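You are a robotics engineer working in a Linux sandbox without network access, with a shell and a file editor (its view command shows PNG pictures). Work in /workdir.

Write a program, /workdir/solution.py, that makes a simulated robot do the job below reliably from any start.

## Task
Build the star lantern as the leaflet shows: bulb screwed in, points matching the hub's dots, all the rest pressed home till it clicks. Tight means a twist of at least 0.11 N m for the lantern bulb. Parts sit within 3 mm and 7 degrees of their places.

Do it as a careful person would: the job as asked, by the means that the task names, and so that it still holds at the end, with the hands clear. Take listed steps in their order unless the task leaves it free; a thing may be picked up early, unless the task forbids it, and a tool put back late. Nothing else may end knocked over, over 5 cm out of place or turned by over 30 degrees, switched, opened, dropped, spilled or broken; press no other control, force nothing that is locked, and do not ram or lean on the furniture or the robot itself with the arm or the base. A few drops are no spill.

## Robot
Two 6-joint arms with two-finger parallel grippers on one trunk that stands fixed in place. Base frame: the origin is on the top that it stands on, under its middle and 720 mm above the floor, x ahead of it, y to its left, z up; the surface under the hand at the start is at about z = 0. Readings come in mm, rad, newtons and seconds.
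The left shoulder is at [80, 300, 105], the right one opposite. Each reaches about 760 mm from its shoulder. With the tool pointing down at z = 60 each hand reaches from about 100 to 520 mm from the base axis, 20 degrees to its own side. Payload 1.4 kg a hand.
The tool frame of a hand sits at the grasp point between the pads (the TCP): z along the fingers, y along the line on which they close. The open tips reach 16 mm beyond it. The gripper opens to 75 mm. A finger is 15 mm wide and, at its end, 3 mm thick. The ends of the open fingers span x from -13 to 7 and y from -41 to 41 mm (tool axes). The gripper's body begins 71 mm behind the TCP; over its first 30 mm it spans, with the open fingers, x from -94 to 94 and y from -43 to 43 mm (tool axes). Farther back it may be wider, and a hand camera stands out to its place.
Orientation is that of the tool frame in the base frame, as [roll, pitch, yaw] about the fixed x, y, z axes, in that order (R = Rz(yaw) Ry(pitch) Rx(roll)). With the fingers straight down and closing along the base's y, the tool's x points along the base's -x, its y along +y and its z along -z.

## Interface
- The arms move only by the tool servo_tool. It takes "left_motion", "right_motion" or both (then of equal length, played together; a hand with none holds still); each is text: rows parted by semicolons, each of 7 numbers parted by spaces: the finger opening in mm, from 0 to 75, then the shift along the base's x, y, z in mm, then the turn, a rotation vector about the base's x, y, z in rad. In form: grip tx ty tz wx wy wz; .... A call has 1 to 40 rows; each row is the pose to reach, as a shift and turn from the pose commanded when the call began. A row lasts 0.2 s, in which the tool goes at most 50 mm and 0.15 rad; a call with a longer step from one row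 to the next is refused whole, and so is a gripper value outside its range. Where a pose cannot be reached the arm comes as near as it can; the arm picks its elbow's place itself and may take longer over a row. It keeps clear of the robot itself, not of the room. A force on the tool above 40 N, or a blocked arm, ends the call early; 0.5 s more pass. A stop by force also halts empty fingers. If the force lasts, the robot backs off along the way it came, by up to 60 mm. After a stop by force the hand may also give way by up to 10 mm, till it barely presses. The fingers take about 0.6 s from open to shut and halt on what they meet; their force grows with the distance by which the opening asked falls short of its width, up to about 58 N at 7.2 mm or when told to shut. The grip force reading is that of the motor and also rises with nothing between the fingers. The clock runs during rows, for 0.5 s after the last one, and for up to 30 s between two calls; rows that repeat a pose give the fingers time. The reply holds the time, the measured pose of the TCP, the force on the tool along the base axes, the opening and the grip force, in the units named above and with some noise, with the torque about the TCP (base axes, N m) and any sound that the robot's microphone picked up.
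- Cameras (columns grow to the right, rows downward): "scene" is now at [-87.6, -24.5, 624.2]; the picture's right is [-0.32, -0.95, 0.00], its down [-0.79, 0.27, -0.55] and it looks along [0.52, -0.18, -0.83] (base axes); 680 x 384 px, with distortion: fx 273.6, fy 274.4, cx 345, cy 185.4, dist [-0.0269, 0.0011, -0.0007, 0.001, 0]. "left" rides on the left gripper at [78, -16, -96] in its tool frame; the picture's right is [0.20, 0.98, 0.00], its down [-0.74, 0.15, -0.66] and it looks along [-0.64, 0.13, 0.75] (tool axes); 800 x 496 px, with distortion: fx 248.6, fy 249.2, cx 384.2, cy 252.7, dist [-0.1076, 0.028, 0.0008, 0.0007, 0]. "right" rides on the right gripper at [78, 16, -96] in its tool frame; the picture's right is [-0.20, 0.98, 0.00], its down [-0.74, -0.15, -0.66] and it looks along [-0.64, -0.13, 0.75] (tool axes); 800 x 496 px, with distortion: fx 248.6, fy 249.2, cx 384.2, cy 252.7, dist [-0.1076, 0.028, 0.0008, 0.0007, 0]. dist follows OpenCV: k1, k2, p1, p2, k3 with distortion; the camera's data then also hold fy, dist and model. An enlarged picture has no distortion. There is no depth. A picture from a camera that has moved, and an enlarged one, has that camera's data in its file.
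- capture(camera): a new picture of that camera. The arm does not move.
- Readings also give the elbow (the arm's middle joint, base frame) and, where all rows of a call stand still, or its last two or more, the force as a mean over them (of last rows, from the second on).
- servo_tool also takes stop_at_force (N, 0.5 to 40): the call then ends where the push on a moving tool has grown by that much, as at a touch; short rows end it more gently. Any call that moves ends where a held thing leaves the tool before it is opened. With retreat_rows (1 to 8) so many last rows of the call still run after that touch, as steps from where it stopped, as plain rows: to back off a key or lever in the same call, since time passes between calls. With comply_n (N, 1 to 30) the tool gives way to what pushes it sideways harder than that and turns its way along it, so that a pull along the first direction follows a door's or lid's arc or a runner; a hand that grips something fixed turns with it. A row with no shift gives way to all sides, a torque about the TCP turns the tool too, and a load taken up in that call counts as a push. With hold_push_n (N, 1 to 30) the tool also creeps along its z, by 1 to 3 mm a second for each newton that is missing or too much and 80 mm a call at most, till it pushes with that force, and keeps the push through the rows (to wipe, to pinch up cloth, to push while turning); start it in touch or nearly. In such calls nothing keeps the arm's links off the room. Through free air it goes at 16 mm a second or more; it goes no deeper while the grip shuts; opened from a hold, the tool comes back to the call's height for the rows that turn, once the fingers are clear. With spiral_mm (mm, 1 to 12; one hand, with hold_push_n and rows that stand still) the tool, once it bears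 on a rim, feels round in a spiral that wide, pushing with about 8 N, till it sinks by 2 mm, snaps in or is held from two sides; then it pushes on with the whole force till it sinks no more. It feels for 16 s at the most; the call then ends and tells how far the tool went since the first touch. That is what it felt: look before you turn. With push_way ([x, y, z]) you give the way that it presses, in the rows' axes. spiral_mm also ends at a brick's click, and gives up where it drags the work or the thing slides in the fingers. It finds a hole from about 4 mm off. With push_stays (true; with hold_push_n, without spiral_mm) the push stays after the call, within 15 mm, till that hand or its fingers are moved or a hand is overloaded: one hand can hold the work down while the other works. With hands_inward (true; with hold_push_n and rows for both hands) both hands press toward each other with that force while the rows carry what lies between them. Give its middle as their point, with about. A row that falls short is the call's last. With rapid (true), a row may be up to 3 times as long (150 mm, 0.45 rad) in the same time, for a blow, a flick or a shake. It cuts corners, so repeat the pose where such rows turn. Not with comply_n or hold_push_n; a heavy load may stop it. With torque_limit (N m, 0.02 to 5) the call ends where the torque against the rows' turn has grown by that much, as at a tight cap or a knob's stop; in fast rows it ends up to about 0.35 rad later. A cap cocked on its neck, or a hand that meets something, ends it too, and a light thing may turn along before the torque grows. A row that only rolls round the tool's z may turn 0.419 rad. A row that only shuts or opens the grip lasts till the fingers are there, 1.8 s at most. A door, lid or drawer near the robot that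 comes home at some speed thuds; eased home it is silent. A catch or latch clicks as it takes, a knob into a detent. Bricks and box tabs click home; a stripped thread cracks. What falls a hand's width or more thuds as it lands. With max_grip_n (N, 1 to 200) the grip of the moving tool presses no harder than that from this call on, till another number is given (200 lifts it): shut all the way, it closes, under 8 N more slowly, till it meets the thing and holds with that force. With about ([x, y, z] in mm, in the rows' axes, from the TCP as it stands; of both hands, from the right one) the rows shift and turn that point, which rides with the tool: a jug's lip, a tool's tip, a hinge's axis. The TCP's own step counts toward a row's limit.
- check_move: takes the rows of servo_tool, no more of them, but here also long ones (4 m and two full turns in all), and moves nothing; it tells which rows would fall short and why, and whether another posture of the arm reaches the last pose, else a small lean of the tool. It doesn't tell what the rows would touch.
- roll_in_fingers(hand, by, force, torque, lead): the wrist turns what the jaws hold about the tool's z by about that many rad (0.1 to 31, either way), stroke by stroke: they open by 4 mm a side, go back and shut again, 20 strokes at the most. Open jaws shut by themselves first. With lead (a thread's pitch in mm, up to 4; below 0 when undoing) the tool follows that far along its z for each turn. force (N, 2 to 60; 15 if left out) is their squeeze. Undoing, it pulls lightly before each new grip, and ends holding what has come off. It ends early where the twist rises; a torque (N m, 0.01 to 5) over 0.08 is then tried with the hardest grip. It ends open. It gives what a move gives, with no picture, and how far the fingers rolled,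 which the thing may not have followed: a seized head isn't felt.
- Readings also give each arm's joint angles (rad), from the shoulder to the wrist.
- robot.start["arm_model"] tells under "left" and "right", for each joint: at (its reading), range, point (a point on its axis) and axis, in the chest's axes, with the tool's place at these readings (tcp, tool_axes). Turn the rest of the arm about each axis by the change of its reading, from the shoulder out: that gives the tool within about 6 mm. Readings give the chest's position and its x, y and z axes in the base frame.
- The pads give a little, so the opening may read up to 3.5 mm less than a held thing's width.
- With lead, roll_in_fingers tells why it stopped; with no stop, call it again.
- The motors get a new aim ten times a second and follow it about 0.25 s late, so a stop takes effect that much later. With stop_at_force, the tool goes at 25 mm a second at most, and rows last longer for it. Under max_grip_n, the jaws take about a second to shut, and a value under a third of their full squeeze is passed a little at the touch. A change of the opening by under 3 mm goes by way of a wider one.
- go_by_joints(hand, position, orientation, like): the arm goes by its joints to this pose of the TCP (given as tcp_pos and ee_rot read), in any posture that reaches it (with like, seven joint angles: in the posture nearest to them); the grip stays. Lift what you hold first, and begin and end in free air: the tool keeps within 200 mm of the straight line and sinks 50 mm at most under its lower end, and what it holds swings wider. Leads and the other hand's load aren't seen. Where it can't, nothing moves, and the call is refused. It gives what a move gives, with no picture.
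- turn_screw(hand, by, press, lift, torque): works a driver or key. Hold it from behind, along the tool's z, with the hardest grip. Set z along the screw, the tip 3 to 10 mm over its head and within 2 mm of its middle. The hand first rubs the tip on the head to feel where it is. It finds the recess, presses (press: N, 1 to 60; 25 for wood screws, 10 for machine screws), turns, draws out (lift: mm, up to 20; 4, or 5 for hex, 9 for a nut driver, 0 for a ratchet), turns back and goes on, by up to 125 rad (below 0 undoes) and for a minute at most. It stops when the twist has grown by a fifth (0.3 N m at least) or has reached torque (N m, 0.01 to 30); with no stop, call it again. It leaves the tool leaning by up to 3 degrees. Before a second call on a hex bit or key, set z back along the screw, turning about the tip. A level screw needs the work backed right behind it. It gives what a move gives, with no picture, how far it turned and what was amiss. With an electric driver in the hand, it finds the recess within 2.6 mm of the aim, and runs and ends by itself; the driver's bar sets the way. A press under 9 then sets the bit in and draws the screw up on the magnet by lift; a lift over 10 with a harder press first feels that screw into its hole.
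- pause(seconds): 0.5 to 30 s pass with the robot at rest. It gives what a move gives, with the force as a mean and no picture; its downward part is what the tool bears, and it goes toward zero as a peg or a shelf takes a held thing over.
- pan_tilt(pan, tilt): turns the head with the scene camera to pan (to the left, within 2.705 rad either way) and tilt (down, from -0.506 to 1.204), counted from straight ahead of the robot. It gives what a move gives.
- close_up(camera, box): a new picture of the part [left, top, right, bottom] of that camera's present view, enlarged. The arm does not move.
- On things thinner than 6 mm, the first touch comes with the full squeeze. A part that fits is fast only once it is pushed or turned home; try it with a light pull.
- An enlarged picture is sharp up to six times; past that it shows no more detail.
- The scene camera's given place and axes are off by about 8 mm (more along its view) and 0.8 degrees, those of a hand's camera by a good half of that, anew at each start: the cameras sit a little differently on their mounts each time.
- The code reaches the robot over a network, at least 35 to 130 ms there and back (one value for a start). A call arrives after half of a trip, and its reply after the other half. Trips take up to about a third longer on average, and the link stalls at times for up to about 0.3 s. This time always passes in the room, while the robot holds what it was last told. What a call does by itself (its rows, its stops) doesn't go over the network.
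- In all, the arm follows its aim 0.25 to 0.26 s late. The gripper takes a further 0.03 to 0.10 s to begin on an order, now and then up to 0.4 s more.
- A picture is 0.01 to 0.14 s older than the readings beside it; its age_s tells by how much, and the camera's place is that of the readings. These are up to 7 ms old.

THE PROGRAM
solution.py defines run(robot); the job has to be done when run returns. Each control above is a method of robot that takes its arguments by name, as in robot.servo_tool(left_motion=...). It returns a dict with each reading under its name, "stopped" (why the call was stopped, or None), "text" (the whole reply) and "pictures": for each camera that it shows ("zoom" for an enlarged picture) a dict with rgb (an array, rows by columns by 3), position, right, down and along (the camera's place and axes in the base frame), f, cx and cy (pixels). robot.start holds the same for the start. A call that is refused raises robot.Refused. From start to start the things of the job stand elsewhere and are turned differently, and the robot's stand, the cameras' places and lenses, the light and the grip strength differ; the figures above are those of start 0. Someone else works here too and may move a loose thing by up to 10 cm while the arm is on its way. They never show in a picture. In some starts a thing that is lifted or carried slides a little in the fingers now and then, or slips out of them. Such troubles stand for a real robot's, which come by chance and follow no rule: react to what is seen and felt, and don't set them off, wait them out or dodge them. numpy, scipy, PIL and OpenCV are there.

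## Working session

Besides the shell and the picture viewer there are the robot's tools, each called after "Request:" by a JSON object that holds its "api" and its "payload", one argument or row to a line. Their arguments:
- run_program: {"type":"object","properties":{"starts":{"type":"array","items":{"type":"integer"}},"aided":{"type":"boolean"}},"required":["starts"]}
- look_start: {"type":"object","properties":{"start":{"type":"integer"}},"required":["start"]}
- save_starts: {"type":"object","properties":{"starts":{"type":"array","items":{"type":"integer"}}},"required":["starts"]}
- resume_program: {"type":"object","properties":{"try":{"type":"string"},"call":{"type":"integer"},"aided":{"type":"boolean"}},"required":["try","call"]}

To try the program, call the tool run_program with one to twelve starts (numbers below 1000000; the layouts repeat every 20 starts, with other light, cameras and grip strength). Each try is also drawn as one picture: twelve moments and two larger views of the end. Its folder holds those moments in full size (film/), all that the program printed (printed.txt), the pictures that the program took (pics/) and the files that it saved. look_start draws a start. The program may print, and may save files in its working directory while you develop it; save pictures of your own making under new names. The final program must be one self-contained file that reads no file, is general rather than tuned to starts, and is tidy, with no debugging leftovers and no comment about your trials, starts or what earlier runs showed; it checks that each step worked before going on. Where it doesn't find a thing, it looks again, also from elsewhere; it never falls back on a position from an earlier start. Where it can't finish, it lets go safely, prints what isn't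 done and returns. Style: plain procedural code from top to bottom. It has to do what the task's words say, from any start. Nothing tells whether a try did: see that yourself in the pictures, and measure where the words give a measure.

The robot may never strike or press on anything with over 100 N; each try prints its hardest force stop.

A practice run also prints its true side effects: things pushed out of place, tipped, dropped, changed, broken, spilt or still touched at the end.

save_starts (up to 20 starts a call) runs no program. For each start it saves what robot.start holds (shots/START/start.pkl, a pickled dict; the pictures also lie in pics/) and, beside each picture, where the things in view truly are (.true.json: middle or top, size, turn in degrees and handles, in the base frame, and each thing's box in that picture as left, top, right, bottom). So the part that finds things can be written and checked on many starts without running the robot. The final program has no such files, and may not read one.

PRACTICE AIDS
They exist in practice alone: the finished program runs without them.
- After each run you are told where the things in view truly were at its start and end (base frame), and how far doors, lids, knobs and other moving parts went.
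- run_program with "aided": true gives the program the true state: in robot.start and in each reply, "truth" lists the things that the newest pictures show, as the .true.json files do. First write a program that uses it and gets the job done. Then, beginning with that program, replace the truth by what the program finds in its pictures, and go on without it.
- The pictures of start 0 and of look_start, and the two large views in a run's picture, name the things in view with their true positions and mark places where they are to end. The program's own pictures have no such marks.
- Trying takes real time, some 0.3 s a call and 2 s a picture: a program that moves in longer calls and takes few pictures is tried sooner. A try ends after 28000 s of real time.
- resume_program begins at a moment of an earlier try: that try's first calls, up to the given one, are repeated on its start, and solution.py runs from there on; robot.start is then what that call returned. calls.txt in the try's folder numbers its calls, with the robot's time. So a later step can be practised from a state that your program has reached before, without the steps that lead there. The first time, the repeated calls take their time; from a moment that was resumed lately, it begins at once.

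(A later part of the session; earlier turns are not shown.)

```bash
cd /workdir/dev; cat g2_mount.py h_main.py
```

```text
from g_skills import *
# ---------------------------------------------------------------- mounting a part

# For each kind: how far above its seat it first meets the star, the radius of its joint (below 0 where the part has the
# hole), the tilt with which it is felt in, and the bearings along which it may slide.
ANY_WAY = (0, 135, 270, 45, 180, 315, 90, 225)
JOINT = {"bulb": (7.8, 5, 10, ANY_WAY), "battery": (9.7, 6, 12, ANY_WAY), "ring": (7.3, -32, 4, ANY_WAY),
         "dome": (17, -36, 4, ANY_WAY), "tassel": (5.5, -3.6, 12, (45, -45)), "loop": (5.5, -3.6, 12, (45, -135, -45, 135)),
         **{kind: (7.5, -3, 7, (0,)) for kind in ("red point", "yellow point", "green point")}}


def joint_of(kind):
    """The point of a part that has to meet its seat."""
    return np.array([-9.4, 0, 5.3] if "point" in kind else [0, 0, 0], float)


def sight_star(job, view, star, about, covers):
    """The star's pose as a hand's camera sees it near a guess; None if it doesn't."""
    mesh = star_mesh(job)
    pose, quality, _ = refit(view, mesh, star, (3, 3, 2), 0.6, covers, (24, 12, 6, 4), about=about)
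    for a in np.arange(6) * math.pi / 3 if quality < 0.4 else ():
        other, better, _ = refit(view, mesh, shift(7 * math.cos(a), 7 * math.sin(a)) @ star, (4, 4, 2), (0.6, 0.6, 2), covers, (24, 12, 6, 4), about=about)
        pose, quality = (other, better) if better > quality + 0.05 else (pose, quality)
    dbg_note("star", "%.2f" % quality, (apply(pose, about) - apply(star, about)).round(1), np.degrees(turn_of(pose @ inv(star))).round(1))
    return pose if quality > 0.25 else None


def sight_seat(job, part, star, seat, span=28):
    """Sees the held part and the star in one picture. Gives the star's pose, or None."""
    kind, hand = part["kind"], part["hand"]
    about = apply(seat, joint_of(kind))
    around = apply(star, about) + [[x, y, 0] for x in (-span, span) for y in (-span, span)]
    view = look(job, hand, np.vstack([apply(pose_of(job, part), MESH[kind]["points"]), around]), 5)
    sight_held(job, view, part, [(star_mesh(job), star)])
    covers = robot_cover(job, view) + [(MESH[kind], pose_of(job, part))]
    star = sight_star(job, view, star, about, covers)
    if star is not None and kind in ("tassel", "loop"):
        point = carrier(job, seat)
        pose, quality, _ = refit(view, MESH[point["kind"]], star @ point["pose"], (0.3, 0.3, 0.15), (0.2, 0.2, 2), covers, (24, 12, 6, 4),
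                                 about=joint_of(point["kind"]))
        dbg_note("carrier", "%.2f" % quality, np.degrees(turn_of(inv(point["seat"]) @ inv(star) @ pose)).round(1))
        point["pose"] = inv(star) @ pose if quality > 0.3 else point["pose"]
    return star


def carrier(job, seat):
    """The point on whose tip a seat lies."""
    return min((part for part in job["parts"] if part["state"] == "mounted" and "point" in part["kind"]),
               key=lambda part: norm(apply(part["seat"], [64, 0, 16]) - seat[:3, 3]))


def true_seat(job, kind, star, seat):
    """A seat in the base frame. Those on the points' tips move with the points' play."""
    if kind in ("tassel", "loop"):
        point = carrier(job, seat)
        return star @ point["pose"] @ inv(point["seat"]) @ seat
    return star @ seat


def off_seat(kind, pose, base):
    """How far a part is from its seat: the shift of its joint, and the turn in degrees."""
    turn = turn_between(base[:3, 2], pose[:3, 2]) if kind in ROUND else turn_of(pose @ inv(base))
    return apply(pose, joint_of(kind)) - apply(base, joint_of(kind)), np.degrees(turn)


def tilted(part, base, way, along, height, tilt):
    """The tool's pose that holds the part over its entry, shifted along a way and tilted about the edge that is to catch."""
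    entry, radius = JOINT[part["kind"]][:2]
    pivot = apply(base, joint_of(part["kind"])) + radius * way
    turn = np.cross(UP, way) * math.radians(tilt) * np.sign(radius)
    return shift(*(way * along + UP * (entry + height))) @ turned(base, turn, pivot) @ inv(part["pose"])


def ways_in(job, part, base):
    """The ways along which the part can be felt in, each with its tilt; the best first."""
    hand = part["hand"]
    _, _, full, bearings = JOINT[part["kind"]]
    heights = height_map(job, hand)
    points = gripper_points(hand, round(part["width"]), round(part["width"]), 1)
    for share in (1, 0.6, 0.3, 0):
        ways = []
        for bearing in bearings:
            way = (base @ spin("z", bearing))[:3, 0]
            poses = [tilted(part, base, way, 0, height, share * full) for height in (-2, 9)]
            room = min(joint_room(true_joints(hand, T, job["cal"])) for T in poses)
            if room > 0.03 and (share == 0 or clearance(heights, apply(poses[0], points)) > 0):
                ways.append((room < 0.15, way, share * full))
        if ways:
            return [(way, tilt) for _, way, tilt in sorted(ways, key=lambda way: way[0])]
    return []


def feel_in(job, part, star, seat, way, tilt, aside):
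    """Lowers the tilted part beside its entry, slides it along till the edges meet, rights it and lets it sink.
    aside shifts all this across the way. Gives the star's pose, or None."""
    kind, hand = part["kind"], part["hand"]
    entry, radius = JOINT[kind][:2]
    dip = abs(radius) * math.sin(math.radians(tilt))
    start = 4.0 if "point" in kind else -1.8 if abs(radius) < 5 else -2.5

    def pose(along, height, share=1.0):
        return shift(*np.cross(UP, way) * aside) @ tilted(part, true_seat(job, kind, star, seat), way, along, height, share * tilt)

    def bear(*steps):
        bear_on(job, hand, steps, apply(part["pose"], joint_of(kind)))
        return sight_seat(job, part, star, seat) if still_held(job, part) else None

    move_to(job, hand, pose(start, 9), tries=0)
    star = sight_seat(job, part, star, seat) if still_held(job, part) else None
    if star is None:
        return None
    move_to(job, hand, pose(start, 3), tolerance=1.0, mm=5.0)
    star = bear((pose(start, -dip - 1), -0.5 * UP, 3), (pose(start, -dip - 1.5), -UP, 2))
    if star is None:
        return None
    dbg_state_of(job, part, star, seat, "touch", way, tilt)
    steps = []
    if "point" in kind:
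        steps = [(pose(-1.3, 0), -1.3 * way - 0.3 * UP, 7), (pose(-1.3, -1), -0.5 * way - UP, 2)]
    return bear(*steps, (pose(0, -2 * dip - 0.5), 1.5 * way - UP, 6), (pose(0, -2 * dip - 0.5, 0.5), 1.5 * way - UP, 4),
                (pose(0, -3, 0), way - UP, 4), (pose(0, -4, 0), -2 * UP, 4))


def press_home(job, part, star, seat, clicks):
    """Presses the part down, harder and harder, till it clicks; a point only till it lies on the board."""
    kind, hand = part["kind"], part["hand"]
    T = true_seat(job, kind, star, seat) @ inv(part["pose"])
    for force in (4,) if "point" in kind else (3, 7, 12, 18, 26):
        if job["clicks"] == clicks:
            bear_on(job, hand, [(T, -force * UP, 3), (T, -force * UP, 1)], apply(part["pose"], joint_of(kind)))
            dbg_state_of(job, part, star, seat, "press %d clicks %d" % (force, job["clicks"] - clicks))
    if job["clicks"] > clicks:
        bear_on(job, hand, [(T, -6 * UP, 3)], apply(part["pose"], joint_of(kind)))


def holds_fast(job, part):
    """Tries the part with a light pull."""
    hand = part["hand"]
    bear_on(job, hand, [(tool(job, hand), 0 * UP, 3)], UP)
    T = tool(job, hand)
    bear_on(job, hand, [(shift(z=3) @ T, 3 * UP, 5)], apply(part["pose"], joint_of(part["kind"])))
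    dbg_note("pull", (tool(job, hand) - T)[:3, 3].round(1))
    return tool(job, hand)[2, 3] - T[2, 3] < 3.5


def sight_mounted(job, hand, part, star, seat):
    """Looks at a part that has been let go on its seat. Gives how far it is off that seat, or None if it isn't seen."""
    kind = part["kind"]
    base = true_seat(job, kind, star, seat)
    view = look(job, hand, apply(base, MIDDLE[kind]), RADIUS[kind] + 35)
    covers = robot_cover(job, view) if view else []
    star = sight_star(job, view, star, apply(seat, joint_of(kind)), covers + [(MESH[kind], base)]) if view else None
    if star is None:
        return None
    base = true_seat(job, kind, star, seat)
    fits = [refit(view, MESH[kind], guess, (1.5, 1.5, 1.5), 3, covers + [(star_mesh(job), star)], (20, 10, 5), about=joint_of(kind))
            for guess in (base, shift(z=JOINT[kind][0]) @ base)]
    pose, quality, _ = max(fits, key=lambda fit: fit[1])
    dbg_note("RESULT", kind, "%.2f %.2f" % (fits[0][1], fits[1][1]), *(v.round(1) for v in off_seat(kind, pose, base)))
    part["pose"] = pose
    return off_seat(kind, pose, base) if quality > 0.25 else None


def screw_in(job, hand, star):
    """Turns the bulb, which stands in its socket, clockwise stroke by stroke till it is tight."""
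    def pose(yaw):
        return star @ shift(z=30) @ spin("z", yaw) @ DOWN @ shift(-1, 0, -11)

    def turn(first, last, **options):
        yaws = np.linspace(first, last, 1 + math.ceil((first - last) / 2.3))[1:]
        return bear_on(job, hand, [(pose(yaw), -0.5 * UP, 1) for yaw in yaws], UP, **options)

    def yaw_now():
        return middle + wrap(yaw_of(inv(star) @ tool(job, hand) @ inv(DOWN)) - middle)

    way = star[:2, 3] - shoulder(hand)[:2]
    middle = math.degrees(math.atan2(way[1], way[0])) - yaw_of(star)
    yaws = [yaw for yaw in middle + np.arange(-95, 96, 5) if joint_room(true_joints(hand, pose(yaw), job["cal"])) > 0.08]
    if len(yaws) < 10 or not travel(job, hand, true_joints(hand, raised(job, hand, pose(yaws[-1]), 40), job["cal"]), 34):
        return False
    view = look(job, hand, star[:3, 3], 70)
    star = sight_star(job, view, star, np.zeros(3), robot_cover(job, view) + [(MESH["bulb"], star @ shift(z=14))])
    if star is None or not move_to(job, hand, pose(yaws[-1])):
        return False
    turned_by, tight = 0.0, False
    while turned_by < 1300 and not tight:
        set_grip(job, hand, 0, max_grip_n=12)
        dbg_note("stroke", round(turned_by), gap(job, hand), tbulb())
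        if abs(gap(job, hand) - 17.5) > 2.5:
            break
        for _ in range(12):
            first = yaw_now()
            if tight or first < yaws[0] + 5:
                break
            free = turn(first, max(yaws[0], first - 88), torque_limit=0.3)
            turned_by += max(1.0, first - yaw_now())
            dbg_note("turned", round(turned_by), free, job["reading"][hand + "_moment"], tbulb())
            if not free or job["reading"][hand + "_moment"][2] > 0.25:
                first = yaw_now()
                bear_on(job, hand, [(pose(first - 4), -0.5 * UP, 3), (pose(first - 4), -0.5 * UP, 2)], UP)
                tight = job["reading"][hand + "_moment"][2] > 0.3 and first - yaw_now() < 2.8
                dbg_note("twist", tight, first - yaw_now(), job["reading"][hand + "_moment"], tbulb())
        bear_on(job, hand, [(tool(job, hand), 0 * UP, 2)], UP)
        set_grip(job, hand, 34)
        if not tight:
            glide(job, hand, [true_joints(hand, pose(yaw), job["cal"]) for yaw in yaws if yaw > yaw_now()] or [joints(job, hand)])
    set_grip(job, hand, 34)
    rise(job, hand, 45)
    return tight


def mount(job, part, put, seat):
    """Brings the held part to its seat and makes it fast there. If that fails it may still be in the hand."""
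    hand, kind = part["hand"], part["kind"]
    star, clicks = hub_pose(job["cal"]), job["clicks"]
    if not carry(job, part, star @ seat @ inv(part["pose"]), JOINT[kind][0] + 30):
        job["failures"].append((hand, put["goal"]))
        return False
    star = sight_seat(job, part, star, seat, 60)
    ways = ways_in(job, part, star @ seat) if star is not None else []
    dbg_checkpoint(job, "hover " + kind)
    for (way, tilt), aside in zip(ways * 7, (0, 1.5, -1.5, 0, 3, -3, 0) if len(ways) < 3 else (0, 0, 0, 0, 2, -2)):
        star = feel_in(job, part, star, seat, way, tilt, aside)
        if star is None:
            break
        dbg_state_of(job, part, star, seat, "felt in")
        off, _ = off_seat(kind, pose_of(job, part), true_seat(job, kind, star, seat))
        if job["clicks"] > clicks or (off[2] < JOINT[kind][0] - 1.6 and norm(off[:2]) < 3):
            if kind != "bulb":
                press_home(job, part, star, seat, clicks)
            if kind == "bulb" or "point" in kind or job["clicks"] > clicks or holds_fast(job, part):
                let_go(job, part, put["opening"])
                off = sight_mounted(job, hand, part, star, seat)
                if kind == "bulb":
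                    return screw_in(job, hand, star)
                return job["clicks"] > clicks or (off is not None and norm(off[0]) < 4 and norm(off[1]) < 5)
        rise(job, hand, 12)
    job["failures"].append((hand, put["goal"]))
    rise(job, hand, 30)
    return False
from g2_mount import *
# ---------------------------------------------------------------- the job

def loose_parts(job, kind=None):
    return [part for part in job["parts"] if part["state"] == "loose" and kind in (None, part["kind"])]


def look_closer(job, part):
    """Has the nearer hand look at a part for which there seems to be no way."""
    place = middle_of(part["kind"], part["pose"])
    hand = min(HANDS, key=lambda arm: norm(place - shoulder(arm)))
    part["looks"] = part.get("looks", 0) + 1
    if call_on(job, hand) and travel(job, hand, viewpoint(job, hand, place, 35 * (-1) ** part["looks"], 10, 30)):
        sight_loose(job, hand, part)


def next_move(job, kind, seat):
    """The plan for what has to be moved next: a part that is in the way, else one of the kind for the seat."""
    own = loose_parts(job, kind)
    hindering = [part for part in loose_parts(job) if in_the_way(job, part, kind, seat)]
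    if len(hindering) == 1 and hindering[0]["kind"] == kind:
        own, hindering = hindering, []
    for part in hindering:
        way = plan(job, part, dict(STEPS)[part["kind"]], aside=True)
        if way:
            return way
    return min(filter(None, (plan(job, part, seat) for part in own)), key=lambda way: way["cost"], default=None)


def fit_step(job, kind, seat):
    """Does one step of the leaflet."""
    for _ in range(14):
        if not loose_parts(job, kind) and not search(job, [kind]) and not loose_parts(job, kind):
            return False
        way = next_move(job, kind, seat)
        if way is None:
            dbg_note("NO PLAN", kind, [(middle_of(kind, part["pose"]).round(), part["pose"][2, :3].round(2)) for part in loose_parts(job, kind)])
            if min(part.get("looks", 0) for part in loose_parts(job, kind)) > 1:
                return False
            for part in loose_parts(job, kind):
                look_closer(job, part)
            continue
        part, pick, put = way["part"], way["pick"], way["put"]
        dbg_note("PLAN", part["kind"], pick["hand"], pick["key"], pick["lean"], "%.1f" % way["cost"], way["mounts"], put["part"][:3, 3].round(), put["part"][2, :3].round(1))
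        if not take(job, part, pick):
            continue
        symmetry = put["hold"] @ inv(pick["hold"])
        if not way["mounts"]:
            put_down(job, part, put, put["part"] @ symmetry)
        elif mount(job, part, put, seat @ symmetry):
            part.update(state="mounted", pose=seat, seat=seat)
            return True
        if held_part(job, pick["hand"]):
            put_back(job, part)
    return False


def begin(robot):
    start = robot.start
    job = dict(robot=robot, reading=start, clicks=0, cal=np.zeros(41), doubts=first_doubts(), hub_found=False, parts=[],
               failures=[], mirages=[], scene_pose=given_pose(start["pictures"]["scene"]))
    for hand in HANDS:
        job[hand] = dict(grip=min(75.0, gap(job, hand)), lead=np.zeros(6), seen=False,
                         mount=inv(read_pose(start, hand)) @ given_pose(start["pictures"][hand]))
    return job


def prepare(job):
    if not find_hub(job):
        return "the hub was not found"
    look_round(job, KEY_COLOUR, ((-120, -200), (-120, 230), (-100, -480)))
    parking = {hand: choose_parking(job, hand) for hand in HANDS}
    for hand in HANDS:
        travel(job, hand, parking[hand])
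    for hand in HANDS:
        job[hand]["parking"] = parking[hand]
    for hand in HANDS:
        if not calibrate(job, hand):
            return "the %s hand's camera did not find the hub" % hand
    search(job, KEY_COLOUR)
    return None


def run(robot):
    job = begin(robot)
    trouble = prepare(job)
    for kind, seat in STEPS if trouble is None else ():
        if not fit_step(job, kind, seat):
            trouble = "the %s and what follows it are not in place" % kind
            break
    for hand in HANDS if job["hub_found"] else ():
        park(job, hand)
    print("Not done: " + trouble if trouble else "The lantern is built.")
```

```bash
cd /workdir/dev; cat edit.py rep.sh seg.sh m.py ov.py lv.py; ls /workdir; ls /workdir/runs 2>/dev/null | tail -30; nproc; free -g
```

```text
def sub(f,a,b):
    t=open(f).read(); assert t.count(a)==1,(f,a,t.count(a)); open(f,'w').write(t.replace(a,b))
def between(f,a,b,new):
    t=open(f).read(); i=t.index(a); j=t.index(b,i) if b else len(t); open(f,'w').write(t[:i]+new+t[j:])
#!/bin/bash
# rep.sh RUN : one line per start
for d in /workdir/runs/$1_start*; do echo "== $(basename $d) $(grep -E 'END' $d/log.txt | cut -c1-60) $(grep MISSING $d/log.txt | cut -d']' -f1,2 | cut -c1-80)"; awk '/PLAN/{p++} /LOST/{l++} /touch/{t++} /STEP/{printf "%s%s:%s/p%d/t%d%s ", substr($5,1,4), ($0 ~ /False/ ? "-FAIL" : ""), $NF, p, t, (l? "/LOST" l : ""); p=0;t=0;l=0} /Traceback/{printf "CRASH "} END{print ""}' $d/log.txt; done
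#!/bin/bash
# seg.sh RUN_start STEPNO(1-13) [pattern to drop] [lines]
awk -v n=$2 '/CHECKPOINT/ && !/hover/{k++} k==n' /workdir/runs/$1/log.txt | grep -vE "${3:-guess|moved|held|star |carrier}" | cut -c1-${5:-150} | head -${4:-40}
import sys,cv2,numpy as np,glob
# m.py RUN_start:n,n,n ...   4 per row
out=[]
for a in sys.argv[1:]:
    run,ns=a.split(':')
    for n in ns.split(','):
        for k in (range(int(n.split('-')[0]),int(n.split('-')[1])+1) if '-' in n else [int(n)]):
            i=cv2.imread('/workdir/runs/%s/ov/%03d.jpg'%(run,k)); i=cv2.resize(i,(375,233),interpolation=cv2.INTER_AREA); cv2.putText(i,run[9:]+':%d'%k,(4,18),0,.55,(0,255,255),2); out.append(i)
c=min(4,len(out))
while len(out)%c: out.append(out[0]*0)
cv2.imwrite('/workdir/pics/a.png',np.vstack([np.hstack(out[i:i+c]) for i in range(0,len(out),c)]))
import sys,glob,cv2,numpy as np
# ov.py run n n n-n ...  -> pics/a.png
run=glob.glob('/workdir/runs/*'+sys.argv[1])[-1] if '/' not in sys.argv[1] else sys.argv[1]
ns=[]
for a in sys.argv[2:]:
    if '-' in a: x,y=map(int,a.split('-')); ns+=range(x,y+1)
    else: ns.append(int(a))
ims=[]
for n in ns:
    i=cv2.imread('%s/ov/%03d.jpg'%(run,n))
    if i is None: continue
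    i=cv2.resize(i,None,fx=min(800/i.shape[1],499/i.shape[0]),fy=min(800/i.shape[1],499/i.shape[0])); i=cv2.copyMakeBorder(i,0,500-i.shape[0],0,800-i.shape[1],0); cv2.putText(i,str(n),(4,28),0,1,(0,255,255),2); ims.append(i)
cols=1 if len(ims)==1 else 2 if len(ims)<=4 else 3 if len(ims)<=9 else 4
while len(ims)%cols: ims.append(ims[0]*0)
m=np.vstack([np.hstack(ims[i:i+cols]) for i in range(0,len(ims),cols)]); s=min(1,1500/m.shape[1])
cv2.imwrite('/workdir/pics/a.png',cv2.resize(m,None,fx=s,fy=s,interpolation=cv2.INTER_AREA))
import pickle,glob,builtins
for n in 'dbg_fit dbg_reading dbg_view dbg_state_of dbg_checkpoint'.split(): setattr(builtins,n,lambda *a:None)
builtins.dbg_note=lambda *a:print('   ',*a)
from h_main import *
from dbg import draw,sheet
np.set_printoptions(suppress=True,linewidth=200,precision=2)
def views(run):
    d=glob.glob('/workdir/runs/*'+run)[-1]; V=pickle.load(open(d+'/views.pkl','rb')); F=sorted(glob.glob(d+'/pics/*zoom*.png'),key=lambda f:int(f.split('/')[-1].split('_')[0]))
    for v,f in zip(V,F): v['file']=f
    if len(F)!=len(V): print('pics',len(F),'views',len(V))
    return {v['n']:v for v in V}
def load(v):
    rgb=cv2.imread(v['file'])[...,::-1].copy()
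    return pickle.loads(v['state']),dict(v,**make_view(dict(rgb=rgb,f=v['f'],cx=v['centre'][0],cy=v['centre'][1])))
dev
pics
runs
shots
solution.py
start0
012_start0
012_start18
012_start4
012_start5
013_start10
013_start15
013_start18
013_start4
013_start9
014_start0
014_start1
014_start16
014_start19
014_start2
014_start4
014_start6
014_start7
015_start1
016_start0
016_start11
016_start16
016_start19
016_start2
016_start3
016_start4
016_start5
016_start6
016_start7
016_start8
016_start9
2
               total        used        free      shared  buff/cache   available
Mem:               3           0           3           0           0           3
Swap:              0           0           0
```

```bash
cd /workdir; dev/rep.sh 016; ls start0 start0/pics; df -h /workdir | tail -1
```

```text
== 016_start0 [1703 2266s p625] END real 4143 [57 62s p39] MISSING [
bulb-FAIL:416s/p2/t2 batt:85s/p10/t2 batt:43s/p2/t1 red:207s/p6/t8 yell:34s/p1/t1 yell:95s/p3/t1 gree:64s/p1/t3 gree:59s/p2/t1 ring:36s/p1/t1 dome:32s/p1/t1 tass:318s/p3/t15 tass-FAIL:292s/p14/t0 loop-FAIL:524s/p14/t36 
== 016_start11 [970 1218s p405] END real 2210 [98 122s p55] MISSING [
bulb-FAIL:162s/p2/t1 batt:33s/p1/t1 batt:34s/p1/t1 red:72s/p2/t1 yell:35s/p1/t1 yell:59s/p2/t1 gree:69s/p2/t1 gree:109s/p1/t7 ring:27s/p1/t1 dome:29s/p1/t1 tass-FAIL:136s/p14/t0 tass-FAIL:298s/p14/t1 loop:28s/p1/t1 
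== 016_start16 [779 956s p296] END real 1733 [53 58s p34] MISSING [
bulb-FAIL:395s/p2/t1 batt-FAIL:164s/p9/t4 batt-FAIL:0s/p1/t0 red-FAIL:335s/p14/t0 
== 016_start19 [1516 1823s p636] END real 3154 [60 60s p42] MISSING [
bulb-FAIL:601s/p9/t2 batt-FAIL:424s/p14/t5 batt-FAIL:387s/p14/t1 red-FAIL:347s/p14/t0 
== 016_start2 [1427 1798s p567] END real 3038 [55 61s p36] MISSING [
bulb-FAIL:494s/p4/t1 batt-FAIL:462s/p14/t1 batt-FAIL:411s/p14/t0 red-FAIL:367s/p14/t0 
== 016_start3 [1508 1825s p611] END real 3230 [51 56s p33] MISSING [
bulb-FAIL:543s/p4/t1 batt-FAIL:497s/p14/t11 batt-FAIL:380s/p14/t0 red-FAIL:344s/p14/t0 
== 016_start4 [1166 1343s p450] END real 2174 [54 63s p35] MISSING [
bulb-FAIL:177s/p2/t1 batt-FAIL:318s/p14/t0 batt-FAIL:341s/p14/t0 red-FAIL:440s/p14/t0 
== 016_start5 [1233 1422s p608] END real 2563 [95 105s p57] MISSING [
bulb-FAIL:404s/p2/t1 batt-FAIL:168s/p14/t6 batt-FAIL:415s/p14/t0 red-FAIL:326s/p14/t0 
== 016_start6 [1345 1647s p488] END real 2880 [118 113s p76] MISSING [
bulb-FAIL:395s/p2/t1 batt-FAIL:363s/p14/t2 batt-FAIL:368s/p14/t0 red-FAIL:401s/p14/t0 
== 016_start7 [1049 1261s p497] END real 2482 [53 58s p34] MISSING [
bulb-FAIL:507s/p3/t1 batt:213s/p3/t13 batt:39s/p1/t1 red:76s/p2/t1 yell:31s/p1/t1 yell:87s/p2/t3 gree:37s/p2/t1 gree:52s/p3/t1 ring:34s/p2/t1 dome:28s/p1/t1 tass-FAIL:61s/p5/t0 tass-FAIL:0s/p1/t0 loop:34s/p2/t1 
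== 016_start8 [1564 1909s p714] END real 3559 [112 130s p64] MISSING [
bulb-FAIL:495s/p5/t1 batt-FAIL:61s/p14/t0 batt-FAIL:51s/p14/t0 red:34s/p1/t1 yell:29s/p1/t1 yell:71s/p2/t1 gree:61s/p2/t1 gree:180s/p5/t8 ring:52s/p3/t2 dome:32s/p1/t1 tass:271s/p10/t8/LOST1 tass-FAIL:379s/p14/t0 loop:60s/p4/t1 
== 016_start9 [1335 1340s p720] END real 2755 [78 78s p50] MISSING [
bulb-FAIL:409s/p2/t1 batt:44s/p1/t2 batt-FAIL:467s/p14/t8 red-FAIL:338s/p14/t0 
start0:
pics

start0/pics:
000_left.json
000_left.png
000_right.json
000_right.png
000_scene.json
000_scene.png
/dev/vda        252G  6.7G   75G   9% /
```

View /workdir/start0/pics/000_scene.png

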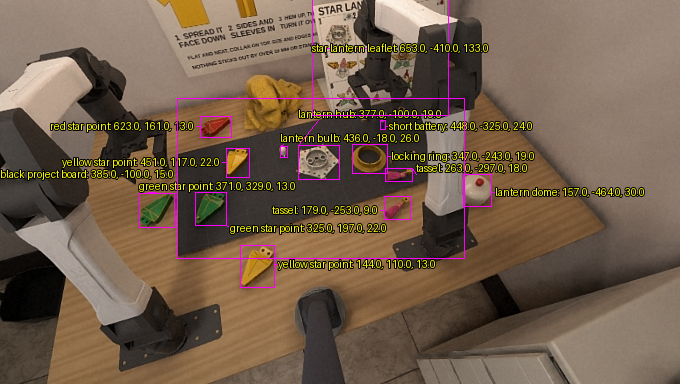

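```bash
cd /workdir/dev; ./seg.sh 016_start0 1 'guess|moved|star |TEXT' 70 170
```

```text
[57 62s p39] CHECKPOINT bulb real 112
[57 62s p39] PLAN bulb right (18, 0, 0) 0 1.6 True [ 371. -102.   20.] [0. 0. 1.]
[60 70s p40] seen from above bulb [-19.7  -2.8  -1.2] [-0.1  0.2 -0. ] 0.7798135320493216 0
[63 73s p41] approach 22 quality 0.78 off [-0.1  0.8 -1.4]
[67 76s p42] approach 0 quality 0.73 off [ 0.1  0.1 -0.9]
[68 78s p42] gripped bulb 16.7 27.7
[70 79s p43] held bulb 0.58 [-0.3 -0.2  0.3] [ 0.1 -0.   0. ]
[72 84s p44] held bulb 0.40 [ 0.  0. -0.] [-0. -0. -0.]
[72 84s p44] CHECKPOINT hover bulb real 142
[74 86s p45] held bulb 0.34 [ 0. -0. -0.] [0. 0. 0.]
[78 90s p46] held bulb 0.34 [ 0.  0. -0.] [ 0. -0. -0.]
[78 90s p46]   >> bulb touch [-2.2  0.8  0.6] [ 5.  -8.8 -0. ] [-0.87 -0.5  -0.  ] 10
[80 95s p47] held bulb 0.41 [ 0. -0. -0.] [ 0.  0. -0.]
[80 95s p47]   >> bulb felt in [ 6.1 -0.2  1. ] [-0.2  0.9  0. ]
[83 97s p48] held bulb 0.35 [-0. -0. -0.] [ 0. -0. -0.]
[87 102s p49] held bulb 0.33 [-0.  0. -0.] [ 0. -0.  0.]
[87 102s p49]   >> bulb touch [-1.8  0.  -2.8] [ 2.9  9.8 -0. ] [ 0.96 -0.26 -0.  ] 10
[89 106s p50] held bulb 0.29 [-0. -0. -0.] [-0.  0.  0.]
[89 106s p50]   >> bulb felt in [ 1.  -0.7 -3.7] [0.2 1.2 0. ]
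[93 110s p51] RESULT bulb 0.46 0.48 [-0.7  0.2  5.2] [-0.2 -0.3 -0. ]
[97 118s p52] stroke 0 17.3 ([383.0, -100.0, 40.0], 27.0, 0)
[98 127s p52] turned 87 True [-0.04, 0.05, 0.02] ([383.0, -100.0, 40.0], -60.0, 1)
[99 135s p52] turned 175 True [0.03, 0.0, 0.08] ([383.0, -100.0, 39.0], -147.0, 0)
[100 137s p52] turned 190 True [-0.05, -0.01, 0.09] ([383.0, -100.0, 39.0], -162.0, 0)
[105 148s p52] stroke 190 17.0 ([384.0, -100.0, 39.0], -162.0, 0)
[106 157s p52] turned 277 True [-0.01, 0.01, 0.07] ([383.0, -99.0, 40.0], 111.0, 1)
[107 166s p52] turned 364 True [-0.04, 0.03, 0.06] ([383.0, -100.0, 38.0], 24.0, 1)
[108 168s p52] turned 379 True [-0.09, 0.04, 0.09] ([383.0, -100.0, 38.0], 9.0, 1)
[113 179s p52] stroke 379 17.3 ([383.0, -100.0, 38.0], 10.0, 0)
[114 188s p52] turned 466 True [-0.09, -0.03, 0.04] ([383.0, -101.0, 41.0], -77.0, 1)
[115 196s p52] turned 554 True [-0.02, 0.07, 0.09] ([383.0, -99.0, 38.0], -164.0, 1)
[116 198s p52] turned 568 True [-0.11, 0.02, 0.07] ([383.0, -99.0, 38.0], -179.0, 1)
[121 209s p52] stroke 568 17.0 ([384.0, -100.0, 37.0], -178.0, 0)
[122 219s p52] turned 656 True [-0.03, 0.05, 0.05] ([383.0, -100.0, 38.0], 95.0, 1)
[123 227s p52] turned 743 True [-0.03, -0.02, 0.07] ([383.0, -99.0, 36.0], 8.0, 1)
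[124 230s p52] turned 758 True [-0.07, 0.04, 0.1] ([383.0, -100.0, 36.0], -7.0, 1)
[129 240s p52] stroke 758 17.0 ([383.0, -100.0, 36.0], -7.0, 0)
[130 251s p52] turned 846 True [0.0, 0.05, 0.06] ([382.0, -100.0, 38.0], -94.0, 1)
[131 259s p52] turned 933 True [0.01, -0.03, 0.1] ([383.0, -100.0, 36.0], 179.0, 0)
[132 261s p52] turned 948 True [0.11, -0.1, 0.09] ([383.0, -100.0, 35.0], 164.0, 1)
[137 272s p52] stroke 948 17.2 ([384.0, -100.0, 35.0], 165.0, 0)
[138 281s p52] turned 1035 True [-0.04, -0.08, 0.08] ([383.0, -99.0, 37.0], 78.0, 1)
[139 292s p52] turned 1122 True [-0.11, 0.08, 0.18] ([383.0, -100.0, 35.0], 39.0, 1)
[140 294s p52] turned 1137 True [-0.13, 0.0, 0.19] ([383.0, -100.0, 35.0], 39.0, 1)
[145 305s p52] stroke 1137 16.9 ([383.0, -100.0, 34.0], 40.0, 0)
[146 319s p52] turned 1224 True [-0.04, -0.01, 0.2] ([383.0, -100.0, 36.0], 34.0, 1)
[147 328s p52] turned 1311 True [-0.02, 0.06, 0.18] ([383.0, -99.0, 36.0], 34.0, 2)
[148 330s p52] turned 1326 True [0.0, 0.0, 0.17] ([383.0, -99.0, 36.0], 34.0, 1)
[154 341s p52] PLAN bulb right (18, 0, 0) 0 0.0 True [ 371. -102.   20.] [0. 0. 1.]
[218 382s p103] no way right None True
[218 382s p103] no way right None True
[225 390s p108] no way left None True
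[225 390s p108] no way left None True
[232 397s p113] no way right None True
[254 410s p131] no way right None True
[267 423s p141] no way left None True
[300 454s p165] no way right None True
[313 466s p175] no way left None True
[326 478s p185] STEP bulb False 416s
```

```bash
cd /workdir/runs; for s in 0 2 3 4 5 6 7 8 9 11 16 19; do echo "== $s"; awk '/CHECKPOINT/ && !/hover/{k++} k==1' 016_start$s/log.txt | grep -E "PLAN|held|>>|RESULT" | head -9 | cut -c1-130; done
```

```text
== 0
[57 62s p39] PLAN bulb right (18, 0, 0) 0 1.6 True [ 371. -102.   20.] [0. 0. 1.]
[70 79s p43] held bulb 0.58 [-0.3 -0.2  0.3] [ 0.1 -0.   0. ]
[72 84s p44] held bulb 0.40 [ 0.  0. -0.] [-0. -0. -0.]
[74 86s p45] held bulb 0.34 [ 0. -0. -0.] [0. 0. 0.]
[78 90s p46] held bulb 0.34 [ 0.  0. -0.] [ 0. -0. -0.]
[78 90s p46]   >> bulb touch [-2.2  0.8  0.6] [ 5.  -8.8 -0. ] [-0.87 -0.5  -0.  ] 10
[80 95s p47] held bulb 0.41 [ 0. -0. -0.] [ 0.  0. -0.]
[80 95s p47]   >> bulb felt in [ 6.1 -0.2  1. ] [-0.2  0.9  0. ]
[83 97s p48] held bulb 0.35 [-0. -0. -0.] [ 0. -0. -0.]
== 2
[55 61s p36] PLAN bulb left (18, 0, 0) 0 0.0 True [328. 153.  20.] [0. 0. 1.]
[64 70s p40] held bulb 0.49 [ 0.1  0.5 -1.4] [ 0.2  0.1 -0. ]
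[66 73s p41] held bulb 0.36 [0. 0. 0.] [ 0. -0.  0.]
[68 75s p42] held bulb 0.33 [-0.  0.  0.] [ 0. -0.  0.]
[72 79s p43] held bulb 0.33 [-0.  0.  0.] [ 0. -0. -0.]
[72 79s p43]   >> bulb touch [-3.  -0.7 -0.9] [ 9.9  2.7 -0. ] [ 0.27 -0.96  0.  ] 10
[74 84s p44] held bulb 0.28 [-0. -0.  0.] [ 0. -0.  0.]
[74 84s p44]   >> bulb felt in [-0.2  0.5 -5.3] [0.5 0.1 0. ]
[78 88s p45] RESULT bulb 0.49 0.50 [-0.7 -0.2  5. ] [ 0.1 -0.4  0. ]
== 3
[51 56s p33] PLAN bulb right (18, 0, 0) 0 0.0 True [ 371. -198.   20.] [0. 0. 1.]
[60 67s p36] PLAN bulb right (18, 0, 0) 0 0.0 True [ 371. -198.   20.] [0. 0. 1.]
[69 78s p40] held bulb 0.53 [-0.3 -0.4 -0.3] [-0.2 -0.2  0. ]
[71 81s p41] held bulb 0.40 [-0.  0.  0.] [-0. -0. -0.]
[73 82s p42] held bulb 0.39 [-0.  0.  0.] [-0. -0. -0.]
[77 86s p43] held bulb 0.41 [-0.  0.  0.] [-0.  0.  0.]
[77 86s p43]   >> bulb touch [-1.1  0.7 -0.5] [-8.8  5.1  0. ] [0.5  0.87 0.  ] 10
[79 91s p44] held bulb 0.35 [-0. -0.  0.] [ 0.  0. -0.]
[79 91s p44]   >> bulb felt in [-0.5  0.5 -4.4] [-0.5  1.   0. ]
== 4
[54 63s p35] PLAN bulb right (18, 0, 0) 0 0.0 True [335. -53.  20.] [0. 0. 1.]
[63 73s p39] held bulb 0.43 [-0.4 -0.3 -1.2] [-0.3 -0.4  0. ]
[65 75s p40] held bulb 0.39 [-0.  0. -0.] [ 0. -0.  0.]
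[67 76s p41] held bulb 0.43 [-0.  0. -0.] [ 0.  0. -0.]
[71 80s p42] held bulb 0.43 [ 2.8  0.7 -4.6] [ 0.5 -0.7 -0.1]
[71 80s p42]   >> bulb touch [0.7 1.5 0.8] [-7.3 -7.  -0.1] [-0.7   0.72  0.  ] 10
[73 84s p43] held bulb 0.33 [ 0.  0. -0.] [ 0. -0.  0.]
[73 84s p43]   >> bulb felt in [-2.2  0.4 -0.1] [-0.9 -1.3  0. ]
[76 87s p44] held bulb 0.34 [-0.  0. -0.] [ 0. -0.  0.]
== 5
[95 105s p57] PLAN bulb right (18, 0, 0) 0 0.0 True [ 378. -202.   20.] [0. 0. 1.]
[107 117s p61] held bulb 0.61 [ 0.7 -0.1  1.4] [-1.2 -0.  -0. ]
[109 120s p62] held bulb 0.41 [ 0.  0. -0.] [ 0. -0.  0.]
[111 121s p63] held bulb 0.42 [ 0.  0. -0.] [ 0. -0. -0.]
[114 125s p64] held bulb 0.42 [-0.  0. -0.] [-0. -0.  0.]
[114 125s p64]   >> bulb touch [-2.9  1.1  0.8] [-9.7  3.  -0. ] [0.28 0.96 0.  ] 10
[116 130s p65] held bulb 0.34 [ 0.  0. -0.] [ 0. -0. -0.]
[116 130s p65]   >> bulb felt in [-0.1  0.8 -3.5] [-0.5 -0.3 -0. ]
[120 133s p66] RESULT bulb 0.46 0.46 [-0.9  0.2  5.4] [-0.2 -0.4 -0. ]
== 6
[118 113s p76] PLAN bulb right (18, 0, 15) 0 3.6 True [ 383. -204.   20.] [0. 0. 1.]
[140 133s p82] held bulb 0.64 [ 0.7 -0.3  0.2] [-0.9  0.1 -0.3]
[142 135s p83] held bulb 0.58 [ 0.  0. -0.] [-0.  0. -0.]
[144 136s p84] held bulb 0.54 [ 0.  0. -0.] [0. 0. 0.]
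[147 139s p85] held bulb 0.59 [ 0.  0. -0.] [-0. -0. -0.]
[147 139s p85]   >> bulb touch [-1.4 -1.   0. ] [ 0.3 10.2 -0.1] [ 1.   -0.01  0.01] 10
[149 143s p86] held bulb 0.58 [ 0.  0. -0.] [-0.  0.  0.]
[149 143s p86]   >> bulb felt in [ 0.   0.1 -4.1] [ 0.  -0.1  0. ]
[153 147s p87] RESULT bulb 0.47 0.47 [0.2 0.5 5.5] [-0.3  0.1 -0. ]
== 7
[53 58s p34] PLAN bulb right (18, 0, 0) 0 1.4 True [ 390. -106.   20.] [0. 0. 1.]
[65 71s p38] held bulb 0.40 [-0.6 -0.3 -1.1] [ 0.9 -0.1  0. ]
[67 74s p39] held bulb 0.52 [ 0. -0. -0.] [ 0. -0. -0.]
[69 75s p40] held bulb 0.42 [ 0.  0. -0.] [ 0. -0.  0.]
[73 79s p41] held bulb 0.53 [ 0.  0. -0.] [0. 0. 0.]
[73 79s p41]   >> bulb touch [-1.9 -0.4 -0.6] [-7.3 -7.  -0. ] [-0.7   0.72 -0.  ] 10
[75 83s p42] held bulb 0.46 [ 0.  0. -0.] [ 0. -0.  0.]
[75 83s p42]   >> bulb felt in [ 0.3 -0.4 -4.5] [-1.  -0.9  0. ]
[79 87s p43] RESULT bulb 0.39 0.47 [-0.7 -2.7  9.7] [-1.2  3.7 -0. ]
== 8
[112 130s p64] PLAN bulb right (18, 0, 0) 0 0.0 True [ 283. -204.   20.] [0. 0. 1.]
[121 141s p67] PLAN bulb right (18, 0, 0) 0 0.1 True [ 283. -204.   20.] [0. 0. 1.]
[130 149s p70] PLAN bulb right (18, 0, 0) 0 0.2 True [ 283. -204.   20.] [0. 0. 1.]
[141 162s p74] held bulb 0.43 [ 0.3 -0.8 -1.4] [-0.3 -0.3  0.1]
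[143 167s p75] held bulb 0.44 [ 0. -0.  0.] [-0.  0.  0.]
[145 168s p76] held bulb 0.45 [ 0. -0. -0.] [ 0. -0.  0.]
[149 172s p77] held bulb 0.37 [ 0. -0. -0.] [ 0. -0. -0.]
[149 172s p77]   >> bulb touch [-2.7 -0.2 -3.9] [-6.7 -6.3 -0. ] [-0.7   0.71 -0.  ] 10
[151 176s p78] held bulb 0.30 [ 0. -0. -0.] [-0. -0. -0.]
== 9
[78 78s p50] PLAN bulb right (18, 0, 0) 0 0.9 True [ 375. -205.   20.] [0. 0. 1.]
[95 94s p55] held bulb 0.41 [-0.  -0.3 -0.5] [-0.3 -0.3 -0. ]
[97 97s p56] held bulb 0.42 [ 0. -0. -0.] [-0.  0. -0.]
[99 99s p57] held bulb 0.50 [ 0. -0. -0.] [ 0.  0. -0.]
[102 102s p58] held bulb 0.47 [ 0.  0. -0.] [ 0. -0.  0.]
[102 102s p58]   >> bulb touch [-1.2  0.1 -0.8] [-9.7  0.1  0. ] [0.01 1.   0.01] 10
[104 106s p59] held bulb 0.33 [ 0.  0. -0.] [0. 0. 0.]
[104 106s p59]   >> bulb felt in [-0.2  0.1 -4.8] [-0.6 -0.  -0. ]
[108 110s p60] RESULT bulb 0.48 0.48 [-0.9  0.2  5.5] [-0.2 -0.5 -0. ]
== 11
[98 122s p55] PLAN bulb right (18, 0, 0) 0 0.0 True [ 379. -102.   20.] [0. 0. 1.]
[108 132s p59] held bulb 0.27 [-3.7 -2.3  7.3] [ 0.7 -8.5  0.3]
[110 136s p60] held bulb 0.24 [-0. -0.  0.] [-0.  0.  0.]
[112 138s p61] held bulb 0.17 [-0.  0.  0.] [-0.  0.  0.]
[116 142s p62] held bulb 0.17 [ 0. -0.  0.] [0. 0. 0.]
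[116 142s p62]   >> bulb touch [-0.9 -0.5 -3. ] [ 6.9 -7.   0. ] [-0.71 -0.71  0.01] 10
[118 146s p63] held bulb 0.21 [-0. -0.  0.] [ 0. -0. -0.]
[118 146s p63]   >> bulb felt in [ 0.1  0.9 -8.8] [ 0.1  0.3 -0. ]
[122 150s p64] RESULT bulb 0.24 0.15 [-3.6  2.  -0.6] [ 4.2  0.4 -0. ]
== 16
[53 58s p34] PLAN bulb right (18, 0, 0) 0 0.0 True [ 372. -107.   20.] [0. 0. 1.]
[63 68s p38] held bulb 0.49 [ 0.3 -0.4 -0.4] [ 0.3 -0.   0.1]
[65 69s p39] held bulb 0.38 [-0. -0.  0.] [-0.  0.  0.]
[67 71s p40] held bulb 0.37 [ 0. -0.  0.] [ 0. -0. -0.]
[71 75s p41] held bulb 0.43 [-0. -0. -0.] [0. 0. 0.]
[71 75s p41]   >> bulb touch [-2.5 -0.4 -0.2] [0.3 9.9 0. ] [ 1.   -0.02 -0.  ] 10
[73 80s p42] held bulb 0.30 [-0.  0.  0.] [-0.  0.  0.]
[73 80s p42]   >> bulb felt in [-0.9 -0.3 -4.7] [-0.7  2.5  0. ]
[77 83s p43] RESULT bulb 0.50 0.51 [-1.   0.   5.7] [-0.4 -0.2 -0. ]
== 19
[60 60s p42] PLAN bulb right (18, 0, 0) 0 0.0 True [ 280. -206.   20.] [0. 0. 1.]
[64 66s p45] PLAN bulb right (18, 0, -90) 0 18.2 False [325.  -8.  18.] [-1.  0.  0.]
[75 80s p49] held bulb 0.48 [ 2.6 -0.1 -0.3] [0.  3.1 3.3]
[78 88s p50] held bulb 0.55 [ 1.1  0.1 -1.3] [ 0.  -4.6 -0.4]
[85 96s p51] PLAN bulb right (18, 0, 50) 0 6.1 True [ 280. -206.   20.] [0. 0. 1.]
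[97 111s p55] held bulb 0.53 [ 1.5 -0.5 -2.8] [ 0.   0.4 -0.1]
[100 118s p56] held bulb 0.54 [-0.  0.  0.] [-0.  0.  0.]
[102 119s p57] held bulb 0.40 [-0.  0.  0.] [ 0.  0. -0.]
[106 123s p58] held bulb 0.43 [-0.  0.  0.] [-0. -0.  0.]
```

```bash
cd /workdir/runs; grep -h -E "twist" */log.txt | head -8 | cut -c1-150; for s in 015_start1 016_start0 016_start7 016_start8 016_start11; do echo "== $s"; grep -E ">> .* point (touch|felt)" $s/log.txt | sed -E 's/ +/ /g; s/point //' | cut -c1-90 | awk '{ if ($0 ~ /touch/) printf "%s", substr($0,1,index($0,"] [")+0); else {sub(/.*felt in/," -> "); print} }'; done
```

```text
[135 309s p44] twist False 4.419877375980974 [0.02, 0.14, 0.04] ([383.0, -99.0, 34.0], 140.0, 0)
[156 312s p61] twist False 2.177399246129923 [0.03, 0.07, 0.24] ([383.0, -200.0, 35.0], 133.0, 1)
== 015_start1
[925 660s p691] >> red touch [ 3.5 -0.3 0.5] ->  [ 0.5 0.4 -5.1] [-0.4 -0.4 -0.1]
[953 693s p701] >> yellow touch [ 3.8 -0.1 -0. ] ->  [ 1. 0.6 -8. ] [0.5 0.1 0.1]
[1017 776s p719] >> yellow touch [ 4.9 0.1 -0.2] ->  [ 3.5 0.8 -0.7] [-1.1 -0.6 -0.3]
[1026 789s p722] >> yellow touch [ 3.6 0.1 -0.7] ->  [ 5.4 0.1 -1.4] [-1.2 -0.4 0. ]
[1035 803s p725] >> yellow touch [ 4.7 -1.5 -0.5] ->  [-0.1 -1.7 -4.4] [-0.9 0.3 0.3]
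[1063 837s p734] >> green touch [ 3.1 1.2 -1.1] ->  [ 5.6 0.7 -1.4] [-0. 1.2 0.4]
[1072 851s p737] >> green touch [ 3.4 1. -0.1] ->  [ 0.1 0.6 -5.9] [-0.6 -0.3 -0.1]
[1144 952s p757] >> green touch [ 4.3 -0.4 0.4] ->  [ 0.3 -1. -5.9] [-0.1 -0.1 0.5]
== 016_start0
[498 691s p245] >> red touch [4.1 1.1 0.3] ->  [11.7 1.4 -6.7] [ 0.3 -3. 0.2]
[506 703s p248] >> red touch [4.4 2.2 0.2] ->  [ 6.1 3.7 -0.4] [ 0.2 -2. 0.2]
[515 716s p251] >> red touch [ 3.8 -0.7 0.1] ->  [ 6.7 -1.9 -0.3] [ 0.4 -2.1 -0.1]
[524 729s p254] >> red touch [4.9 0.5 1.6] ->  [ 7.1 2.1 -0.4] [ 0.2 -2. 0.3]
[533 742s p257] >> red touch [4.8 4.5 2.3] ->  [11.7 5.1 -5.7] [ 0.4 -2.6 0.1]
[542 754s p260] >> red touch [ 3.7 -2.2 0.1] ->  [ 6.4 -0.9 -0.4] [ 0.6 -2.2 0.3]
[551 767s p263] >> red touch [3.9 0.7 0.2] ->  [11.3 0.8 -1.1] [ 0.5 -2.7 0.1]
[579 801s p272] >> red touch [ 4.6 -0. 0.1] ->  [ 0.8 0.1 -5.5] [-0.4 -0.6 0.2]
[606 835s p281] >> yellow touch [ 6. -1.8 -1.4] ->  [ 2.4 -0.4 -5.9] [ 0.9 -0.3 -0.1]
[674 930s p302] >> yellow touch [ 4.3 -0.2 -0.9] ->  [ 2.2 -1.2 -5.6] [-1.3 -0. -0.2]
[702 966s p311] >> green touch [ 4.9 2.2 -0.1] ->  [ 2.1 2. -0.7] [-0.3 0.3 0.3]
[711 980s p314] >> green touch [ 3.5 1.5 -0.1] ->  [ 1.4 1.7 -0.8] [-0.3 0.1 -0. ]
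[720 993s p317] >> green touch [ 6.9 -1.2 0.1] ->  [ 0.3 -0.3 -6.7] [-0.8 0.6 -0.1]
[765 1052s p332] >> green touch [ 4. 1. -0.7] ->  [ 0.2 0.4 -7.2] [-0.4 0. 0.1]
== 016_start7
[750 881s p396] >> red touch [ 3. 0.8 -0.7] ->  [ 1.4 0.2 -5.7] [-0.1 -0.1 0.3]
[775 912s p405] >> yellow touch [3.5 0.8 0.8] ->  [ 0.4 0.2 -6.6] [ 0.7 -0.4 0.3]
[825 973s p421] >> yellow touch [ 2.2 -0.1 -2.1] ->  [ 4.9 -0.2 -2. ] [-1.1 -0.1 -0.7]
[834 986s p424] >> yellow touch [ 3.7 -0.4 -1.9] ->  [ 3.9 0.7 -2.2] [-0.8 -0.3 -0.1]
[843 999s p427] >> yellow touch [ 3.4 -3.5 -1.7] ->  [ 0.6 -1.7 -1.9] [-0.4 -0.1 0.3]
[876 1036s p438] >> green touch [ 3.9 1.3 -1.8] ->  [-0.8 1.5 -5. ] [-0.4 0.1 0.5]
[913 1088s p449] >> green touch [ 6.1 -1.1 -0.9] ->  [ 1. -0. -5.5] [-0.5 -0.3 0.2]
== 016_start8
[619 759s p362] >> red touch [ 4.6 -1.2 -0.8] ->  [ 1.3 -0.7 -4.7] [ 0.1 -0.2 -0.5]
[643 788s p371] >> yellow touch [ 5. -1.6 -0.9] ->  [ 1.3 -0. -7. ] [0.3 0.2 0.2]
[702 859s p388] >> yellow touch [ 3.6 0.2 -1.1] ->  [ 1.7 -0.8 -5.3] [-0.2 0.1 0. ]
[748 920s p403] >> green touch [ 4. 0.9 -1.1] ->  [ 1.4 0.2 -8.9] [0.1 0.7 0.2]
[799 991s p419] >> green touch [ 2.3 0.2 -0.9] ->  [ 8.8 -1.6 -1.5] [-1. 1.6 0.3]
[808 1003s p422] >> green touch [ 4.1 0.9 -0.8] ->  [ 9.7 1.6 -4.4] [-1. 1.7 0.1]
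[817 1015s p425] >> green touch [ 4.2 -2.3 -0.9] ->  [ 9.3 -1.8 -1.5] [-0.7 1.9 0.2]
[826 1027s p428] >> green touch [ 4. -0.1 -1.1] ->  [ 8.1 -0.7 -1.6] [-0.9 1.5 0.1]
[835 1039s p431] >> green touch [ 4. 2.9 -1.1] ->  [ 9.3 1.7 -1.4] [-1.2 1.9 0.1]
[844 1051s p434] >> green touch [ 3.8 -3.1 -1.2] ->  [ 9.9 -3.9 -2.5] [-1.1 1.9 0.2]
[853 1063s p437] >> green touch [ 5.4 -0.8 -1. ] ->  [ 8.4 -0.9 -1.6] [-1. 1.6 -0.1]
[884 1099s p446] >> green touch [ 3.8 -0.8 -1.4] ->  [ 0.1 -0.1 -3.9] [ 0.2 -0.2 -0.2]
== 016_start11
[406 411s p229] >> red touch [ 4.9 0.4 -1.5] ->  [ 1.5 0.2 -4.8] [ 0.5 -0.4 -0. ]
[434 447s p238] >> yellow touch [ 3.8 0.5 -1. ] ->  [-0.5 0.4 -8.5] [ 1. 0.2 -0. ]
[477 506s p253] >> yellow touch [ 2.9 -0.9 -1. ] ->  [ 1.8 -1.3 -6.8] [-0.4 -0.1 -0.3]
[532 575s p271] >> green touch [ 3.6 -2. -0.3] ->  [-0.2 -0. -8.3] [-0.1 0.3 0.2]
[558 610s p280] >> green touch [ 3.3 -0.1 -1.2] ->  [ 2.5 -0.6 -1.5] [-0.1 0.4 -0.1]
[567 622s p283] >> green touch [ 3.9 2. -1. ] ->  [ 1.9 1.7 -1.5] [-0.3 0.3 0.1]
[576 635s p286] >> green touch [ 3.6 -1.2 -1.1] ->  [ 2.3 -2.3 -1.6] [-0.3 0.1 0.1]
[585 647s p289] >> green touch [ 4.2 0.2 -1. ] ->  [ 2.1 0.7 -1.5] [-0.4 0.3 0. ]
[594 660s p292] >> green touch [2.7 5. 0.1] ->  [ 1.3 3.9 -0.6] [-0.6 0. -0.1]
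[602 671s p295] >> green touch [ 3.9 -3.5 0. ] ->  [ 3.6 -3.1 -0.7] [-0.1 0.4 -0.3]
[611 684s p298] >> green touch [ 3.7 0.2 -0.1] ->  [ 0.9 0.6 -5.7] [-0.2 -0. 0.3]
```

```bash
cd /workdir/dev; python3 m.py 016_start11:58-59,62,64 016_start4:39,41,42,43 016_start8:74,77 016_start19:55,58
```

```text
(no output)
```

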